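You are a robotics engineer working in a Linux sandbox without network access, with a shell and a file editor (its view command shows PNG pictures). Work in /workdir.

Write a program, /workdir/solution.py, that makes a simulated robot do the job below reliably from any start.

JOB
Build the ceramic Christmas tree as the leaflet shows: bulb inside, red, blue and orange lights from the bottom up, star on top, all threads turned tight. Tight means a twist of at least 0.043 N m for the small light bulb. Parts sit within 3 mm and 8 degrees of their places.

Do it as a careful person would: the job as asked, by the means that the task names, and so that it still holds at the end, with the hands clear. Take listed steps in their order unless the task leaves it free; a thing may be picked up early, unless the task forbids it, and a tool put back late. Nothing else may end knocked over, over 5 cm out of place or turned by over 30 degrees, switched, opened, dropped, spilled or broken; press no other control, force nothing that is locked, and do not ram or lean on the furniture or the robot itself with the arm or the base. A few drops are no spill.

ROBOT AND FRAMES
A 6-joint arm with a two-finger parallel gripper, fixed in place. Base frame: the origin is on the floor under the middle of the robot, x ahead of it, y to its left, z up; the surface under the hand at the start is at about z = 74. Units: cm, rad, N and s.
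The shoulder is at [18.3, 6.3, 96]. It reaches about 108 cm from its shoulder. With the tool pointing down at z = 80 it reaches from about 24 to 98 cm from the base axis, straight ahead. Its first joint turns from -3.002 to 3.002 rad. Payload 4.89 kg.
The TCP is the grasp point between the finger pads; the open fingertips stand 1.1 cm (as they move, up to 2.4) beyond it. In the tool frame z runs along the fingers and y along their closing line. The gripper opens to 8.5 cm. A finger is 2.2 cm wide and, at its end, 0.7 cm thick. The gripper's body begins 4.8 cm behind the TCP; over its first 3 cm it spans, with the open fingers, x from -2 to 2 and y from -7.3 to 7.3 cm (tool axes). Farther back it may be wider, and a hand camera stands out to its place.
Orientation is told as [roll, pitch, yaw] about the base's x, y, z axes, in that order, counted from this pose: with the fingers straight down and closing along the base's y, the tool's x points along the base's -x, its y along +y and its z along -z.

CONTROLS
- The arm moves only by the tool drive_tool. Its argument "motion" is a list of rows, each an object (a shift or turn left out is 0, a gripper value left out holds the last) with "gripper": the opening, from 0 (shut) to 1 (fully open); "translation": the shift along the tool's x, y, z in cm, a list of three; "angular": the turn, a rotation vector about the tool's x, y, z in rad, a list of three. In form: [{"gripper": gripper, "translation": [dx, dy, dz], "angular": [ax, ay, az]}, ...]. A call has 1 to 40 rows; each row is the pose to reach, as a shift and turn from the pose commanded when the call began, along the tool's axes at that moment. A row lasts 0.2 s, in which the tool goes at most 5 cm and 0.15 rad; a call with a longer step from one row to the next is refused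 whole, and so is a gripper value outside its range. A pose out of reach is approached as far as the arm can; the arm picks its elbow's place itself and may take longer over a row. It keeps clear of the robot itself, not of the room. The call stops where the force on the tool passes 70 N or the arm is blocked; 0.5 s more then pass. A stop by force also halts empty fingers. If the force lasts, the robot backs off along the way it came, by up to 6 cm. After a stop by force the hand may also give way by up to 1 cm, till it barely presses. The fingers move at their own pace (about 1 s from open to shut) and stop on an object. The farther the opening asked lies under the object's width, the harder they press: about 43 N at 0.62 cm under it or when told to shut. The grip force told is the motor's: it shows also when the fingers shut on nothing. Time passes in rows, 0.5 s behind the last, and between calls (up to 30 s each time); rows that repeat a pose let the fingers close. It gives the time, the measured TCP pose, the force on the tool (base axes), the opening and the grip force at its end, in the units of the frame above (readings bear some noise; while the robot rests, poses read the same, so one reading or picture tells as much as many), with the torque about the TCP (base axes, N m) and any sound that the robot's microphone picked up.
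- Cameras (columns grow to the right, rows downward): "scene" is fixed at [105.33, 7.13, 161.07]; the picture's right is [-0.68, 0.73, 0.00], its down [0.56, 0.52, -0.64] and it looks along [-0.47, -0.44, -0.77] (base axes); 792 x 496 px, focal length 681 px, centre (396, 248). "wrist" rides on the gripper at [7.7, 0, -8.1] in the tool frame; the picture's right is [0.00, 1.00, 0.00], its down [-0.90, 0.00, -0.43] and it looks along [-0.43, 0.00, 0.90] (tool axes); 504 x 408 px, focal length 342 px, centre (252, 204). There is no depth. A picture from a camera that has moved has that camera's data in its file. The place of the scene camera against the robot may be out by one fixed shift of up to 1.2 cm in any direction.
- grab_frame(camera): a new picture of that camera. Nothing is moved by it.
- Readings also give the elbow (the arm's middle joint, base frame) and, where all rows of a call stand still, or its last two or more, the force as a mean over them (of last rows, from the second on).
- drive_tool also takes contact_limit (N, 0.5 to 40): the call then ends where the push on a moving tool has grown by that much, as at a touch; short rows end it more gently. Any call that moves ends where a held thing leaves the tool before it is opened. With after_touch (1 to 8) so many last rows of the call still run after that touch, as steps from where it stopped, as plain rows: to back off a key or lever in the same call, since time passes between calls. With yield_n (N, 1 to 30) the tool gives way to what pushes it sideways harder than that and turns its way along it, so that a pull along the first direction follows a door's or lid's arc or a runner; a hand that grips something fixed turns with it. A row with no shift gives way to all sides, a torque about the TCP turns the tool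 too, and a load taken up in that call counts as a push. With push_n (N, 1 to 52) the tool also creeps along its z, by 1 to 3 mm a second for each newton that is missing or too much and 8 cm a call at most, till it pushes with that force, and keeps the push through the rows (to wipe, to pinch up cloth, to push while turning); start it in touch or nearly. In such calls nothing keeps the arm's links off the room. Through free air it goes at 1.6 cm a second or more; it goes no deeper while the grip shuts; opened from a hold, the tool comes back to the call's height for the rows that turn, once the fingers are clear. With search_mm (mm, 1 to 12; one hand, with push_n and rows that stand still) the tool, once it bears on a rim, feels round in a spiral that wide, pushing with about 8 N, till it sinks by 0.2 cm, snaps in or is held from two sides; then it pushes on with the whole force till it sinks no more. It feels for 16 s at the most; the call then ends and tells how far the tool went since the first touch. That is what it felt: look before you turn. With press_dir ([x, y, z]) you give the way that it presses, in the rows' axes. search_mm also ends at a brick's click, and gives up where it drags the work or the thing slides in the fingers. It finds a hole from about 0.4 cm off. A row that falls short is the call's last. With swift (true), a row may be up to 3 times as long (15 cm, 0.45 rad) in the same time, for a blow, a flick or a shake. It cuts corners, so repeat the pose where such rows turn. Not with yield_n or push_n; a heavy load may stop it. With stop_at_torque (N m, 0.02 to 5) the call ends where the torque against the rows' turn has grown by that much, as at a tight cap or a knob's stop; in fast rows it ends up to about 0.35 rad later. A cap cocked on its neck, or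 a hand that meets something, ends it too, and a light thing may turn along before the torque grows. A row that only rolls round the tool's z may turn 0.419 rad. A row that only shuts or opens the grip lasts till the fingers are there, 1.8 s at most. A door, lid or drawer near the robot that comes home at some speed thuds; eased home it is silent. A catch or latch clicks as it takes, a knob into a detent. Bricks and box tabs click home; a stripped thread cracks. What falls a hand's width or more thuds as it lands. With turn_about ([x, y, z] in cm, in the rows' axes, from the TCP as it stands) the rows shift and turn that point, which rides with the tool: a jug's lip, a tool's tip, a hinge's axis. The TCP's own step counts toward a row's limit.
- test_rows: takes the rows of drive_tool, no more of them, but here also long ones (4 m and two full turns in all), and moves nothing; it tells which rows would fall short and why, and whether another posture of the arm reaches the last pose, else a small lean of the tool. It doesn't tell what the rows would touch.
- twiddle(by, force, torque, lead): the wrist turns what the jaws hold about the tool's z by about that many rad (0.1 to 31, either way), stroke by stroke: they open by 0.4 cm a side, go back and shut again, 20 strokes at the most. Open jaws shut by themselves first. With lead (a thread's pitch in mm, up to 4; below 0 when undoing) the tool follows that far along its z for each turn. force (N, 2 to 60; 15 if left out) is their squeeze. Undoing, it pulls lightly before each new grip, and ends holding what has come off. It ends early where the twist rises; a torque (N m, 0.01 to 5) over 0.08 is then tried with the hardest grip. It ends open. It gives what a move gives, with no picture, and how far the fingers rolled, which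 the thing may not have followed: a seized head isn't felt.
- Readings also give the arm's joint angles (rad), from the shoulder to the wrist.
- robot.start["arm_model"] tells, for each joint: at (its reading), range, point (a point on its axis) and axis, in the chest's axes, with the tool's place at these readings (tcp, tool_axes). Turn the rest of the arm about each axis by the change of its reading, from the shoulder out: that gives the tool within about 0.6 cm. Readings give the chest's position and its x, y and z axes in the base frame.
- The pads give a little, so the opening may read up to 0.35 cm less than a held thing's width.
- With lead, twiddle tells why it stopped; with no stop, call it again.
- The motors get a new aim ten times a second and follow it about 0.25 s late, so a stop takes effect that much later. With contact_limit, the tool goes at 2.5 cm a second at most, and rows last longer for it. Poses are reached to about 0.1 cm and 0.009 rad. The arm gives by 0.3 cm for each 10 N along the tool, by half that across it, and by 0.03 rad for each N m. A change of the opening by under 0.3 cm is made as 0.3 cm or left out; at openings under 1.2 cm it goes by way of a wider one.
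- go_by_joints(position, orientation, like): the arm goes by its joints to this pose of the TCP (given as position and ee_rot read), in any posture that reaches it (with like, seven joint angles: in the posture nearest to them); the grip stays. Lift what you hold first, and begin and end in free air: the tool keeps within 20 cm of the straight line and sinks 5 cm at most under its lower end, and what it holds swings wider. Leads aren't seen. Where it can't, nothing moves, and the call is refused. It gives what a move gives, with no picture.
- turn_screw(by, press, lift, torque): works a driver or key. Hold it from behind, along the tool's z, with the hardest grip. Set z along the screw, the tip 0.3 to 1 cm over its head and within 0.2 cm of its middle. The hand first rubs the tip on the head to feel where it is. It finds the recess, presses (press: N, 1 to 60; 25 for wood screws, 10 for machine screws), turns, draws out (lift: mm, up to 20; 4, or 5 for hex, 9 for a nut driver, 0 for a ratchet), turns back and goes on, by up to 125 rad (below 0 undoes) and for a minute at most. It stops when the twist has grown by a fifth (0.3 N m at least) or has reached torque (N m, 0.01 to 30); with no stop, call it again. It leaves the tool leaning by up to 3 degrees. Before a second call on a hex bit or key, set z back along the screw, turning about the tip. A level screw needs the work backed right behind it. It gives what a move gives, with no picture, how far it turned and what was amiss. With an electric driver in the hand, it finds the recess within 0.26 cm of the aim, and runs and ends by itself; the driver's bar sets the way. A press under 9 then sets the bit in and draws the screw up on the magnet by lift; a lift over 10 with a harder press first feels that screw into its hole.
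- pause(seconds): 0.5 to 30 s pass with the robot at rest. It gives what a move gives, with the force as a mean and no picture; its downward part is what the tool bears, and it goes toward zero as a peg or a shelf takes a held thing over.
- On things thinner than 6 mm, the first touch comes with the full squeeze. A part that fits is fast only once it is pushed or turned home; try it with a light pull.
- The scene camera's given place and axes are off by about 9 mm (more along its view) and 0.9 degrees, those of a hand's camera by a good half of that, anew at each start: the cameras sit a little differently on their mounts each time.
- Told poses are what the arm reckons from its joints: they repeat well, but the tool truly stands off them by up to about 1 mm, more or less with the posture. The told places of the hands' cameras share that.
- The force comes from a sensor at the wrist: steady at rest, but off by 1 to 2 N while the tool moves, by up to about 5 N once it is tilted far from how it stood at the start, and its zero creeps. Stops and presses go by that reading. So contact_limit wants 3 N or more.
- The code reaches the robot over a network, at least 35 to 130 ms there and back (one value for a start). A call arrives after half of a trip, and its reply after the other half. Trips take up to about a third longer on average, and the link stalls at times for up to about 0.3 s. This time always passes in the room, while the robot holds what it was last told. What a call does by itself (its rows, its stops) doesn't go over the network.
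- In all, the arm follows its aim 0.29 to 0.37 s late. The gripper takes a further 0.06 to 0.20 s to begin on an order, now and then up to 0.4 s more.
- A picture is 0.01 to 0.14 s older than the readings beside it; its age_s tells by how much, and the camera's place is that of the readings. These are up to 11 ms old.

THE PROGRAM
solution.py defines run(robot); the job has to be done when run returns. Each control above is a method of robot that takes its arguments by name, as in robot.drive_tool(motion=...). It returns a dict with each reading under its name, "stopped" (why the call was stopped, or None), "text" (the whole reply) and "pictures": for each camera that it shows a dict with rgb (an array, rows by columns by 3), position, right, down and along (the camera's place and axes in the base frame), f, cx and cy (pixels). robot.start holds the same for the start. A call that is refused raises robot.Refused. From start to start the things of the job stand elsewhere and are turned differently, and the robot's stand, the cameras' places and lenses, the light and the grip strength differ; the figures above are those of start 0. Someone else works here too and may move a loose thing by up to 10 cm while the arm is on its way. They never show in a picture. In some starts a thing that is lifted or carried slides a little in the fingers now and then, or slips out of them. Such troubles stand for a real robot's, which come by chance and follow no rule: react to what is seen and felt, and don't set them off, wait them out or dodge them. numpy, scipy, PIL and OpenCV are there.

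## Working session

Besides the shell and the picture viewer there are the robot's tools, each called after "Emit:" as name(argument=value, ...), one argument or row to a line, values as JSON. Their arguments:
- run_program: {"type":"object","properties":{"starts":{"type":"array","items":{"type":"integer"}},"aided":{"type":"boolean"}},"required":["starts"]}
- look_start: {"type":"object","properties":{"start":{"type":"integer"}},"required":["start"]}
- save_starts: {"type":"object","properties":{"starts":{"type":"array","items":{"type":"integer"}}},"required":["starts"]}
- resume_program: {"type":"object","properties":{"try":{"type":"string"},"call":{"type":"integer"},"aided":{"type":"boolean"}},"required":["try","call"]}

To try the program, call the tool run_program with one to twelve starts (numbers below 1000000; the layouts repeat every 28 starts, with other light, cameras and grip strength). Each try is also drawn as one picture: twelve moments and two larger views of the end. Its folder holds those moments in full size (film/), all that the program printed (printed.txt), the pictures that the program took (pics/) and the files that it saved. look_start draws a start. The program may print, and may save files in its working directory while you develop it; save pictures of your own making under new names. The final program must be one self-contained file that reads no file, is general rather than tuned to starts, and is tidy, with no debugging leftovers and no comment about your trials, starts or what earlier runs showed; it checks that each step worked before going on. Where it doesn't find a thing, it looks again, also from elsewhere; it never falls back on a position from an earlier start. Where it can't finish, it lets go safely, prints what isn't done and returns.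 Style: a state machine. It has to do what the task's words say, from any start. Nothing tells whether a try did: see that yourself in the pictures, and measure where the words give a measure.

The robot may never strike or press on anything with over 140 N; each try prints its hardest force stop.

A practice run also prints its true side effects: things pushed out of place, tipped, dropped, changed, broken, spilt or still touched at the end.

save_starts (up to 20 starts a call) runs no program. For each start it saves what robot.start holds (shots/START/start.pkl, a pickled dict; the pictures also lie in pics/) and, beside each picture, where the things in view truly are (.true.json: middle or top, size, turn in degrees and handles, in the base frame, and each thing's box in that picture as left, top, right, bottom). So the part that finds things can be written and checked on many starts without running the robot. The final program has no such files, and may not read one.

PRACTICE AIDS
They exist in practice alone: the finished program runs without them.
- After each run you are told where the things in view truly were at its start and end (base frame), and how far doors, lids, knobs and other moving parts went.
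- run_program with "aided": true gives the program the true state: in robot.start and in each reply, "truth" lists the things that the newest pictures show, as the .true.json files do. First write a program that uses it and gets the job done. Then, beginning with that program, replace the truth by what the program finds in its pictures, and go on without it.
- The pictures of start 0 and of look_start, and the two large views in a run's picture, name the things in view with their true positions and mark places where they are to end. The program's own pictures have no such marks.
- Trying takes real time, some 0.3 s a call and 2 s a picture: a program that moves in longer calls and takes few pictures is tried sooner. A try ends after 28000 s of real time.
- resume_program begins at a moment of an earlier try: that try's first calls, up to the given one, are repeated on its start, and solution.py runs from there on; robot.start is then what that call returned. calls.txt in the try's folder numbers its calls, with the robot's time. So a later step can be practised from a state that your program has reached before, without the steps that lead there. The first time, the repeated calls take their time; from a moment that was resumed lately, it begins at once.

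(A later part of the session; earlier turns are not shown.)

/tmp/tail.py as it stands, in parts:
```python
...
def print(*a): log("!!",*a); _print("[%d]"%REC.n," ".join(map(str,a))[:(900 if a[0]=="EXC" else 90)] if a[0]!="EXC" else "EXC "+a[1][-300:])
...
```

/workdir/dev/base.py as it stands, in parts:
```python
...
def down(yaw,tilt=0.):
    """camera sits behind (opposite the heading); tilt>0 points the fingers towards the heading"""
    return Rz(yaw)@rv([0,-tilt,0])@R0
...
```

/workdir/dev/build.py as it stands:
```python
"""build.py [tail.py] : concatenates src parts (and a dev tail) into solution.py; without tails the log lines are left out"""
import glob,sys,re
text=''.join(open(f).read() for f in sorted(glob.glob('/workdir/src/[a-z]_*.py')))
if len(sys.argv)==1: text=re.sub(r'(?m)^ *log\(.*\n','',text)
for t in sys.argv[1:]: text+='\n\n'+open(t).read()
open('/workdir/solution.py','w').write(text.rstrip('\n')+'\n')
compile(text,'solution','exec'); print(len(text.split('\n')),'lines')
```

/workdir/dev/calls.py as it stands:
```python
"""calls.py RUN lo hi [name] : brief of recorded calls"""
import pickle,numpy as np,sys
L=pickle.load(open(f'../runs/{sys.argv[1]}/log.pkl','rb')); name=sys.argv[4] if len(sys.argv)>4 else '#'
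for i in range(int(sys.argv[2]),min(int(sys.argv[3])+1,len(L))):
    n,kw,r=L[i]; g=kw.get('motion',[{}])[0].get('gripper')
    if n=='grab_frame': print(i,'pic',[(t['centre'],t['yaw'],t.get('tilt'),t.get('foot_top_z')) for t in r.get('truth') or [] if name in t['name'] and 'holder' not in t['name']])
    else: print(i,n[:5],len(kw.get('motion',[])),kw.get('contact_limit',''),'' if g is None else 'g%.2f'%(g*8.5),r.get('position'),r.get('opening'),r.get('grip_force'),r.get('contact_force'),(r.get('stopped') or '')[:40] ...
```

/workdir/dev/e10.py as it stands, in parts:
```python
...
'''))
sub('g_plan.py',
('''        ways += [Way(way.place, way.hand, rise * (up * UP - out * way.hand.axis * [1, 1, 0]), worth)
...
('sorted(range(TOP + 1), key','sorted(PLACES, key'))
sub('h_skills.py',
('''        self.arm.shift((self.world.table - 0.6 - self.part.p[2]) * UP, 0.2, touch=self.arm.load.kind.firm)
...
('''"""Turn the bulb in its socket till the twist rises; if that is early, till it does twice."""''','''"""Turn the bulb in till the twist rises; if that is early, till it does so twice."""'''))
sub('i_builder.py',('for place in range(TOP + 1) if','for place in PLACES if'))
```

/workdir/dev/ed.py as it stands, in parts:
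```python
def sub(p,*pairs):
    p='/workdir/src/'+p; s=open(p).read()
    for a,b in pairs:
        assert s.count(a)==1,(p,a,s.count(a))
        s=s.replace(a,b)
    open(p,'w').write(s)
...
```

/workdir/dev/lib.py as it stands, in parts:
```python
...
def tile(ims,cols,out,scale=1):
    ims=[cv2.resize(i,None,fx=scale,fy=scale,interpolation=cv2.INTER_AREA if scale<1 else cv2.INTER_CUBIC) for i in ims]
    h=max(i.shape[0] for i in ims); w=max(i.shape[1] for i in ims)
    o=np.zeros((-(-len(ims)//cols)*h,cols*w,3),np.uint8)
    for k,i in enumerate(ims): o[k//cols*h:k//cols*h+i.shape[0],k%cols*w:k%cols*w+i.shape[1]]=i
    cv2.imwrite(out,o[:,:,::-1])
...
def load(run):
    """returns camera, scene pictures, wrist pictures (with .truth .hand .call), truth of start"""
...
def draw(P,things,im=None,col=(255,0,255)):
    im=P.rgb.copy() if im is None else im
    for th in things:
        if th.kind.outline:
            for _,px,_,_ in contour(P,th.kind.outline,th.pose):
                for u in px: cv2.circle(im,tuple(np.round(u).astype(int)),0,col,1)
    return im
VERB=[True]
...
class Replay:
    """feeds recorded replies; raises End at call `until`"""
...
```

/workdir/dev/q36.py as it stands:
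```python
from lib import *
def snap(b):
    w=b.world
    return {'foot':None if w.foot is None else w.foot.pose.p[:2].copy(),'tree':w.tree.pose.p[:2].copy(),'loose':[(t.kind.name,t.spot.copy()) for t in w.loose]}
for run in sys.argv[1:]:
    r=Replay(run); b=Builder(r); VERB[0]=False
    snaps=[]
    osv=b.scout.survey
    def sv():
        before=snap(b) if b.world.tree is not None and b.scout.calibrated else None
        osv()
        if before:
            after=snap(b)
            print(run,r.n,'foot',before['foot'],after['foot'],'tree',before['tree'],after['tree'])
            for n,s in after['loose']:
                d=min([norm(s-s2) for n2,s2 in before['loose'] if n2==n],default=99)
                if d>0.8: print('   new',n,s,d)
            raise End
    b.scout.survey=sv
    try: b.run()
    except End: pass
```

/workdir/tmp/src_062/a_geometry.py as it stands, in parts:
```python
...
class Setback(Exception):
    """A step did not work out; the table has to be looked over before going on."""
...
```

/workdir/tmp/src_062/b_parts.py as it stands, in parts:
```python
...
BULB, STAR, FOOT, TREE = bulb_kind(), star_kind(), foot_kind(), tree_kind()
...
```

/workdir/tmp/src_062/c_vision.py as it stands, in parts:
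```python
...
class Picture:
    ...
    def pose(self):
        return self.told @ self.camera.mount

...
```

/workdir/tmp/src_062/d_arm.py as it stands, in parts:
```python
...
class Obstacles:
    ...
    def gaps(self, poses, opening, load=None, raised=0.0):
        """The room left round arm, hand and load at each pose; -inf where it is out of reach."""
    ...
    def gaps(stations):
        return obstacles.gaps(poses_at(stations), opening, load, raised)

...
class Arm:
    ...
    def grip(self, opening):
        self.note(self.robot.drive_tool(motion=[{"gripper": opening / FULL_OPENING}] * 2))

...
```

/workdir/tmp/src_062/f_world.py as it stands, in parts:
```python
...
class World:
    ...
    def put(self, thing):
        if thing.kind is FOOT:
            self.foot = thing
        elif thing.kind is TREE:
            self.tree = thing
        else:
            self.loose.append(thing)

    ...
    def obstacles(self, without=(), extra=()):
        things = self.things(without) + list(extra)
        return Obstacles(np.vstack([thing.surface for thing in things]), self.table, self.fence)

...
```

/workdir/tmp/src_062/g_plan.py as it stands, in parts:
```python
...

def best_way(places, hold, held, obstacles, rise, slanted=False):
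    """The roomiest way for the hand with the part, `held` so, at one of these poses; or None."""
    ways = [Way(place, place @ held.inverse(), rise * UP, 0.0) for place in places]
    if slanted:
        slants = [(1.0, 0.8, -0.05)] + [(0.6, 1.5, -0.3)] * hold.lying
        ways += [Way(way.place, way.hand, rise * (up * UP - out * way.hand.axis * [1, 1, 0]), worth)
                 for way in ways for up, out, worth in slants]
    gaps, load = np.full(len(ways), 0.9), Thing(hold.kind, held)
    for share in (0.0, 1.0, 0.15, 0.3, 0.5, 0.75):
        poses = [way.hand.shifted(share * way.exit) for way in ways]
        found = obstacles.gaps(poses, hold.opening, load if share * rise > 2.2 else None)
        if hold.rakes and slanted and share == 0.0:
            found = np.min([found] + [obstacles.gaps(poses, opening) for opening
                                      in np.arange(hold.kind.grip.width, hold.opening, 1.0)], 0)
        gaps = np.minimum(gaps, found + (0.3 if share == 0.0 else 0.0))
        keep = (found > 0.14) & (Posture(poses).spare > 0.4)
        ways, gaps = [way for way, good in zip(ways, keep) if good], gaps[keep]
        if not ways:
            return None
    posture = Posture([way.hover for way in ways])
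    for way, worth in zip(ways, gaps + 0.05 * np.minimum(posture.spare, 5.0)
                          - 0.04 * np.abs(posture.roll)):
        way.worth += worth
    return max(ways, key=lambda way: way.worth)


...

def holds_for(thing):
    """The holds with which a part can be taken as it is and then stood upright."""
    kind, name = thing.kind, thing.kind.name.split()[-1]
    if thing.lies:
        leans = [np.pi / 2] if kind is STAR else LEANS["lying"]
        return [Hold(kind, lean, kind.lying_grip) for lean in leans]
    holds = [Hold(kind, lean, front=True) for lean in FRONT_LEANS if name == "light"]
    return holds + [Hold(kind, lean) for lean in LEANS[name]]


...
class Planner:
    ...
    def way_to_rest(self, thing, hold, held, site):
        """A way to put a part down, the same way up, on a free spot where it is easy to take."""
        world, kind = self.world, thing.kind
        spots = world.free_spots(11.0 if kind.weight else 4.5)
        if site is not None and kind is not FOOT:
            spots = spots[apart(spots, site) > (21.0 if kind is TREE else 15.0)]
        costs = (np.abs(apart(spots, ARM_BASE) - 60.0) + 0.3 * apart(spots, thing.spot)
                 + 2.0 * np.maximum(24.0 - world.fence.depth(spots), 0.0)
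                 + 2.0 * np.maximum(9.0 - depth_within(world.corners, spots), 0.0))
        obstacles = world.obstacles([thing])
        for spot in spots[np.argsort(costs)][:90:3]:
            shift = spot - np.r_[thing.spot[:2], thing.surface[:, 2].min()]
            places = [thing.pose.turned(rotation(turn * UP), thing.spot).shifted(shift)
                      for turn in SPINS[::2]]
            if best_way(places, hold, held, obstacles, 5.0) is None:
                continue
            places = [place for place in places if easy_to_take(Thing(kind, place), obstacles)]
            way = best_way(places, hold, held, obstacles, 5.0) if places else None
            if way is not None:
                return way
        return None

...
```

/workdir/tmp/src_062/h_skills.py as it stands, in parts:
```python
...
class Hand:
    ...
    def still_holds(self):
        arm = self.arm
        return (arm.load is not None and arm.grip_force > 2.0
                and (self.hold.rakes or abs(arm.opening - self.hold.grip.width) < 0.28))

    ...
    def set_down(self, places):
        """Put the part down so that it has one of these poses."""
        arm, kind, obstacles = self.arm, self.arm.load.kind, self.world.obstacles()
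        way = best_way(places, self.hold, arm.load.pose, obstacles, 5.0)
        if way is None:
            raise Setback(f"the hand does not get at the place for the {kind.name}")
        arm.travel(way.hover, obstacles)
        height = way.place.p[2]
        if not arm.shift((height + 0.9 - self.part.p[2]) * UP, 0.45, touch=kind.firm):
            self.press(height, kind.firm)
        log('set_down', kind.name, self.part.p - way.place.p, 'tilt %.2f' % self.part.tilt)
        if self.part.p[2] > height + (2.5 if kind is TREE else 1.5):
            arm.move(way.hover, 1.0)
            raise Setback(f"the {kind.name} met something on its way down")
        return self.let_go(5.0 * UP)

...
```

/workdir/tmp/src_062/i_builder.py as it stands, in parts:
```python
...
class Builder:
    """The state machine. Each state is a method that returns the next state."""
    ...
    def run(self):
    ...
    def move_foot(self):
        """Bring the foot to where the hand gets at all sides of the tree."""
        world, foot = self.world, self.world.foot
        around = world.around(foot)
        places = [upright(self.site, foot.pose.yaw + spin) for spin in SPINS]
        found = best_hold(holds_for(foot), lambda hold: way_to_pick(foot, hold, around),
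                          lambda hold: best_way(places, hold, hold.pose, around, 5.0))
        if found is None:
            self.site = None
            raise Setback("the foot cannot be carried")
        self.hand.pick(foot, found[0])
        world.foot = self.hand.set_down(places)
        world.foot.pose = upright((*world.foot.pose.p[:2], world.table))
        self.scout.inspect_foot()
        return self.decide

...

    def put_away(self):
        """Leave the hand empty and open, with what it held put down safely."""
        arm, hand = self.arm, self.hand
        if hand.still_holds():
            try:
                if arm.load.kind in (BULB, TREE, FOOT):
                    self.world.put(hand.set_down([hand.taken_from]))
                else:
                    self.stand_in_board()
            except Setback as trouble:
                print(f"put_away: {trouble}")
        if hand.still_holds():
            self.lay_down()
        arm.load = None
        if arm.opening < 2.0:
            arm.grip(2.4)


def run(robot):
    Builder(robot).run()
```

```bash
cd /workdir/dev; python calls.py 063_start335 120 140; grep -n "" ../runs/063_start335/log.txt | sed -n 8,26p | cut -c1-150; cat > q41.py <<'E'
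from lib import *
r=Replay('063_start335',136); b=Builder(r); VERB[0]=False
og=b.hand.grasp; G=[]
def g(thing,hold):
    G[:]=[thing,hold]; return og(thing,hold)
b.hand.grasp=g
op=b.arm.picture; P=[]
def p():
    x=op(); x.n=r.n; P.append(x); return x
b.arm.picture=p
try: b.run()
except End: pass
t,h=G; print(t.spot,t.pose.axis,h.lean,h.tipped,h.rakes,h.contact,h.opening,h.grip.width)
print([x.n for x in P[-4:]])
tile([draw(x,[t]) for x in P[-4:]],4,'/tmp/a.png',0.8)
E
python q41.py
```

```text
120 pic []
121 drive 13   [62.99, -50.45, 90.94] 8.49 0.1 [-0.8, -0.6, 0.5] 
122 pic []
123 drive 11   [42.33, -79.34, 82.97] 8.49 0.0 [-0.6, 0.2, 0.0] 
124 pic []
125 drive 19   [40.34, -82.61, 83.23] 8.49 0.0 [-0.6, -0.1, 0.0] 
126 pic []
127 drive 2  g3.20 [40.34, -82.61, 83.24] 3.2 0.1 [-0.7, 0.0, -0.2] 
128 drive 14   [40.14, -81.06, 82.23] 3.2 0.0 [-0.7, 0.1, -0.4] 
129 pic []
130 drive 4   [40.14, -81.05, 80.93] 3.2 0.0 [-1.2, -0.4, 0.0] 
131 drive 12 5.0  [40.22, -81.03, 76.76] 3.2 0.0 [-1.2, -0.5, -0.3] 
132 drive 2  g1.85 [40.22, -81.03, 76.76] 1.89 0.0 [-1.3, -0.5, -0.4] 
133 drive 2  g1.45 [40.22, -81.03, 76.76] 1.47 0.1 [-1.2, -0.7, -0.5] 
134 drive 2  g2.40 [40.22, -81.03, 76.76] 2.39 0.1 [-1.3, -0.6, -0.4] 
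135 drive 16   [38.97, -73.06, 108.92] 2.39 0.2 [-0.5, -0.2, -0.4] 
136 pic []
137 drive 20   [29.7, -73.52, 111.68] 2.39 0.1 [-0.5, 0.1, 0.3] 
138 drive 2  g8.50 [29.71, -73.52, 111.67] 8.51 0.1 [-0.7, 0.1, 0.2] 
139 pic []
140 drive 7   [46.11, -63.05, 113.31] 8.51 0.1 [-1.1, -0.3, 0.1] 
8:[76] insert blue light lean 0.4 miss [0.03 0.  ] sunk 1.15/1.15 now [ 0.05 -0.03] tilt 0.00
9:[79] STATE decide
10:[79] STATE make_room
11:[94] share 0.96 0.94
12:[94] held blue light [0.   0.02 0.03] turn [ 0. -0. -0.]
13:[97] insert blue light lean 0.4 miss [0.03 0.  ] sunk 1.18/1.15 now [-0.04 -0.04] tilt 0.00
14:[100] STATE decide
15:[100] STATE move_foot
16:[113] set_down foot [ 0.12 -0.07  0.09] tilt 0.00
17:[122] STATE decide
18:[122] STATE insert_bulb
19:[133] !! insert_bulb: the fingers did not close on the bulb
20:[133] STATE recover
21:[134] STATE survey
22:[172] STATE decide
23:[172] STATE insert_bulb
24:[186] set_down bulb [ 0.23 -0.08 -0.01] tilt 1.57
25:[188] STATE decide
26:[188] STATE insert_bulb
insert_bulb: the fingers did not close on the bulb
[ 40.46 -80.83  75.07] [-0.81 -0.59 -0.  ] 1.15 False False [-0.34  0.    1.69] 3.2 2.2
[122, 124, 126, 129]
```

View /tmp/a.png

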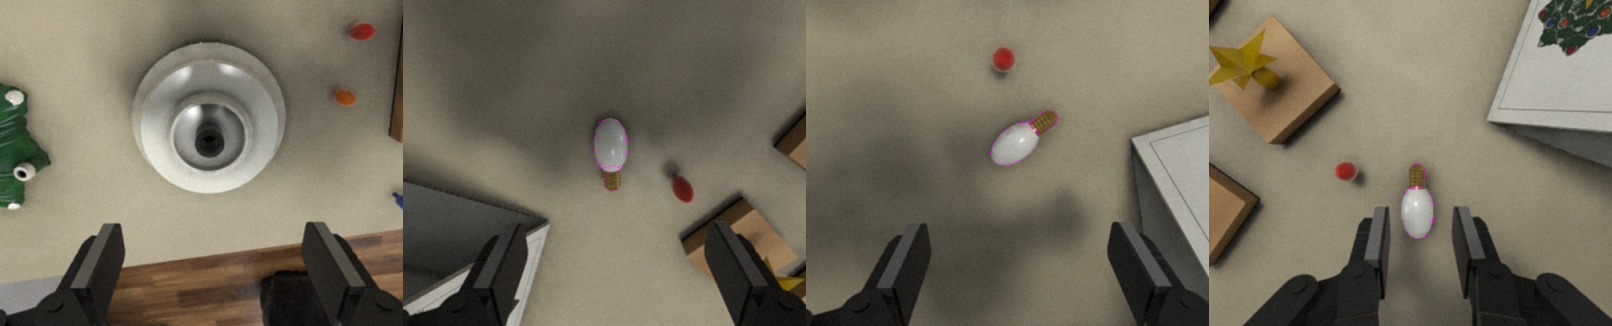

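```bash
cd /workdir/dev; python q36.py 063_start335; python q36.py 063_start333;  python - <<'E'
from ed import *
sub('g_plan.py',
("""def best_way(places, hold, held, obstacles, rise, slanted=False):""","""def best_way(places, hold, held, obstacles, rise, slanted=False, raised=0.0):"""),
("""        found = obstacles.gaps(poses, hold.opening, load if share * rise > 2.2 else None)
""","""        found = obstacles.gaps(poses, hold.opening, load if share * rise > 2.2 else None, raised)
"""),
("""def holds_for(thing):""",'''def way_to_table(places, hold, held, obstacles):
    """The best way to put a part down. The table is felt for, so the pads need no room over it."""
    return best_way(places, hold, held, obstacles, 5.0, raised=-0.4)


def holds_for(thing):'''),
("""            if best_way(places, hold, held, obstacles, 5.0) is None:""","""            if way_to_table(places, hold, held, obstacles) is None:"""),
("""            way = best_way(places, hold, held, obstacles, 5.0) if places else None""","""            way = way_to_table(places, hold, held, obstacles) if places else None"""))
sub('h_skills.py',("""        way = best_way(places, self.hold, arm.load.pose, obstacles, 5.0)""","""        way = way_to_table(places, self.hold, arm.load.pose, obstacles)"""))
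sub('i_builder.py',("""lambda hold: best_way(places, hold, hold.pose, around, 5.0))""","""lambda hold: way_to_table(places, hold, hold.pose, around))"""))
E
grep -n "best_way" ../src/*.py
```

```text
insert_bulb: the fingers did not close on the bulb
063_start335 172 foot [ 62.83 -51.08] [ 62.85 -51.08] tree [ 88.73 -54.45] [ 87.97 -54.37]
   new bulb [ 40.14 -88.29  75.07] 7.471679119862846
insert_bulb: the bulb is not where it was
063_start333 148 foot [ 58.65 -14.51] [ 58.68 -14.49] tree [57.19 13.48] [57.77 13.54]
   new bulb [ 84.39 -50.81  75.02] 7.974263472838256
../src/g_plan.py:83:def best_way(places, hold, held, obstacles, rise, slanted=False, raised=0.0):
../src/g_plan.py:113:        return best_way(places, hold, hold.pose, obstacles, OVER_BULB)
../src/g_plan.py:114:    return best_way(places, hold, hold.pose, obstacles, 5.5, slanted=True)
../src/g_plan.py:120:    return best_way(places, hold, held, obstacles, hole.rise)
../src/g_plan.py:125:    return best_way(places, hold, held, obstacles, 5.0, raised=-0.4)
```

```bash
cd /workdir/dev; python - <<'E'
from ed import *
s=open('/workdir/src/i_builder.py').read()
a=s.index('    def put_away(self):'); b=s.index('def run(robot):')
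new='''    def take_back(self):
        """Put the part in the fingers down where it was taken from."""
        self.world.put(self.hand.set_down([self.hand.taken_from]))

    def put_away(self):
        """Leave the hand empty and open, with what it held put down safely."""
        arm, hand = self.arm, self.hand
        steps = self.stand_in_board, self.lay_down, self.take_back
        if hand.still_holds() and arm.load.kind in (BULB, TREE, FOOT):
            steps = self.take_back, self.lay_down
        for step in steps:
            try:
                if hand.still_holds():
                    step()
            except Setback as trouble:
                print(f"put_away: {trouble}")
        if hand.still_holds():
            raise Setback(f"there is no place to put the {arm.load.kind.name} down")
        arm.load = None
        if arm.opening < 2.0:
            arm.grip(2.4)


'''
open('/workdir/src/i_builder.py','w').write(s[:a]+new+s[b:])
E
python - <<'E'
import json,glob
seen={}
for p in sorted(glob.glob('/workdir/shots/*/pics/*scene*.true.json')+glob.glob('/workdir/shots/*/*scene*.true.json')):
    s=int(p.split('/')[3]); T=json.load(open(p))
    T=T if isinstance(T,list) else T.get('things',T)
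    for t in T:
        if 'peg light' in t['name'] and 'holder' not in t['name'] and abs(t['centre'][2]-75.9)>0.15: seen.setdefault(s%28,set()).add((t['name'],tuple(round(x) for x in t['centre'][:2]),round(t['centre'][2],1)))
for k in sorted(seen): print(k,seen[k])
E
cat > q42.py <<'E'
from lib import *
r=Replay('063_start336',333); b=Builder(r); VERB[0]=False
try: b.run()
except End: print(r.n, r.next[0], len(r.next[1]['motion']), r.next[1]['motion'][-1])
E
python q42.py
```

```text
0 {('blue peg light', (30, -42), 74.6)}
2 {('red peg light', (47, -51), 76.7)}
8 {('red peg light', (34, -52), 74.6), ('blue peg light', (48, -31), 74.6)}
10 {('blue peg light', (42, -54), 76.7)}
20 {('orange peg light', (38, -61), 76.6)}
26 {('orange peg light', (53, -40), 76.8)}
333 drive_tool 17 {'translation': [-26.414592616863455, 7.500349208365655, 0.44500479363657064], 'angular': [-0.005627730261287466, -0.0024363459940632015, 1.9671170895545786]}
```

```bash
cd /workdir; python dev/build.py /workdir/dev/rec.py; cp -r src tmp/src_064
```

```text
2688 lines
```

Emit:
run_program(
  starts=[336],
)

```text
start 336: the program ran to its end; ended at 1161 s after 516 calls; force stops 0; side effects: none; picture: runs/064_start336/film.png
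truly, at the start (base frame, cm): ceramic tree foot middle [69.6, -47.3, 76.8], turned -9.0 degrees; ceramic tree middle [96.2, -47.3, 83.9], turned -98.0 degrees; red peg light middle [56.9, -44.7, 75.9], turned 164.0 degrees; red peg light middle [36.2, -28.6, 75.9], turned -101.0 degrees; red peg light middle [60.5, -36.3, 75.9], turned -114.0 degrees; red peg light middle [30.1, -35.2, 75.9], turned 123.0 degrees; blue peg light middle [22.7, -54.2, 75.9], turned -46.0 degrees; blue peg light middle [30.3, -41.9, 74.6], turned 94.0 degrees; blue peg light middle [73.4, -34.0, 75.9], turned -81.0 degrees; blue peg light middle [55.7, -38.1, 75.9], turned -120.0 degrees; orange peg light middle [57.8, -55.0, 75.9], turned -64.0 degrees; orange peg light middle [29.0, -54.2, 75.9], turned -81.0 degrees; orange peg light middle [59.8, -66.5, 75.9], turned 69.0 degrees; orange peg light middle [47.8, -64.8, 75.9], turned 112.0 degrees; tree star middle [50.9, -56.9, 78.1], turned 167.0 degrees; small light bulb middle [35.6, -66.9, 75.1], turned -138.0 degrees
truly, at the end (base frame, cm): ceramic tree foot middle [70.9, -41.9, 76.8], turned -12.0 degrees; ceramic tree middle [70.9, -42.0, 87.5], turned -105.0 degrees; red peg light middle [73.1, -34.0, 81.9], turned 105.0 degrees; red peg light middle [79.0, -44.1, 81.9], turned 126.0 degrees; red peg light middle [62.9, -39.9, 81.9], turned -84.0 degrees; red peg light middle [68.8, -50.0, 81.9], turned -60.0 degrees; blue peg light middle [64.7, -42.9, 86.9], turned 130.0 degrees; blue peg light middle [77.2, -41.1, 86.9], turned -10.0 degrees; blue peg light middle [71.8, -48.3, 86.9], turned 5.0 degrees; blue peg light middle [70.1, -35.7, 86.9], turned -157.0 degrees; orange peg light middle [68.7, -38.2,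 91.5], turned -44.0 degrees; orange peg light middle [73.1, -45.7, 91.5], turned -139.0 degrees; orange peg light middle [74.8, -39.7, 91.5], turned -24.0 degrees; orange peg light middle [67.1, -44.2, 91.5], turned -150.0 degrees; tree star middle [70.9, -41.9, 99.6], turned 165.0 degrees; star holder middle [50.9, -56.9, 75.0], turned 167.0 degrees
[516] The tree is built.
cpu 68 calls 516
```

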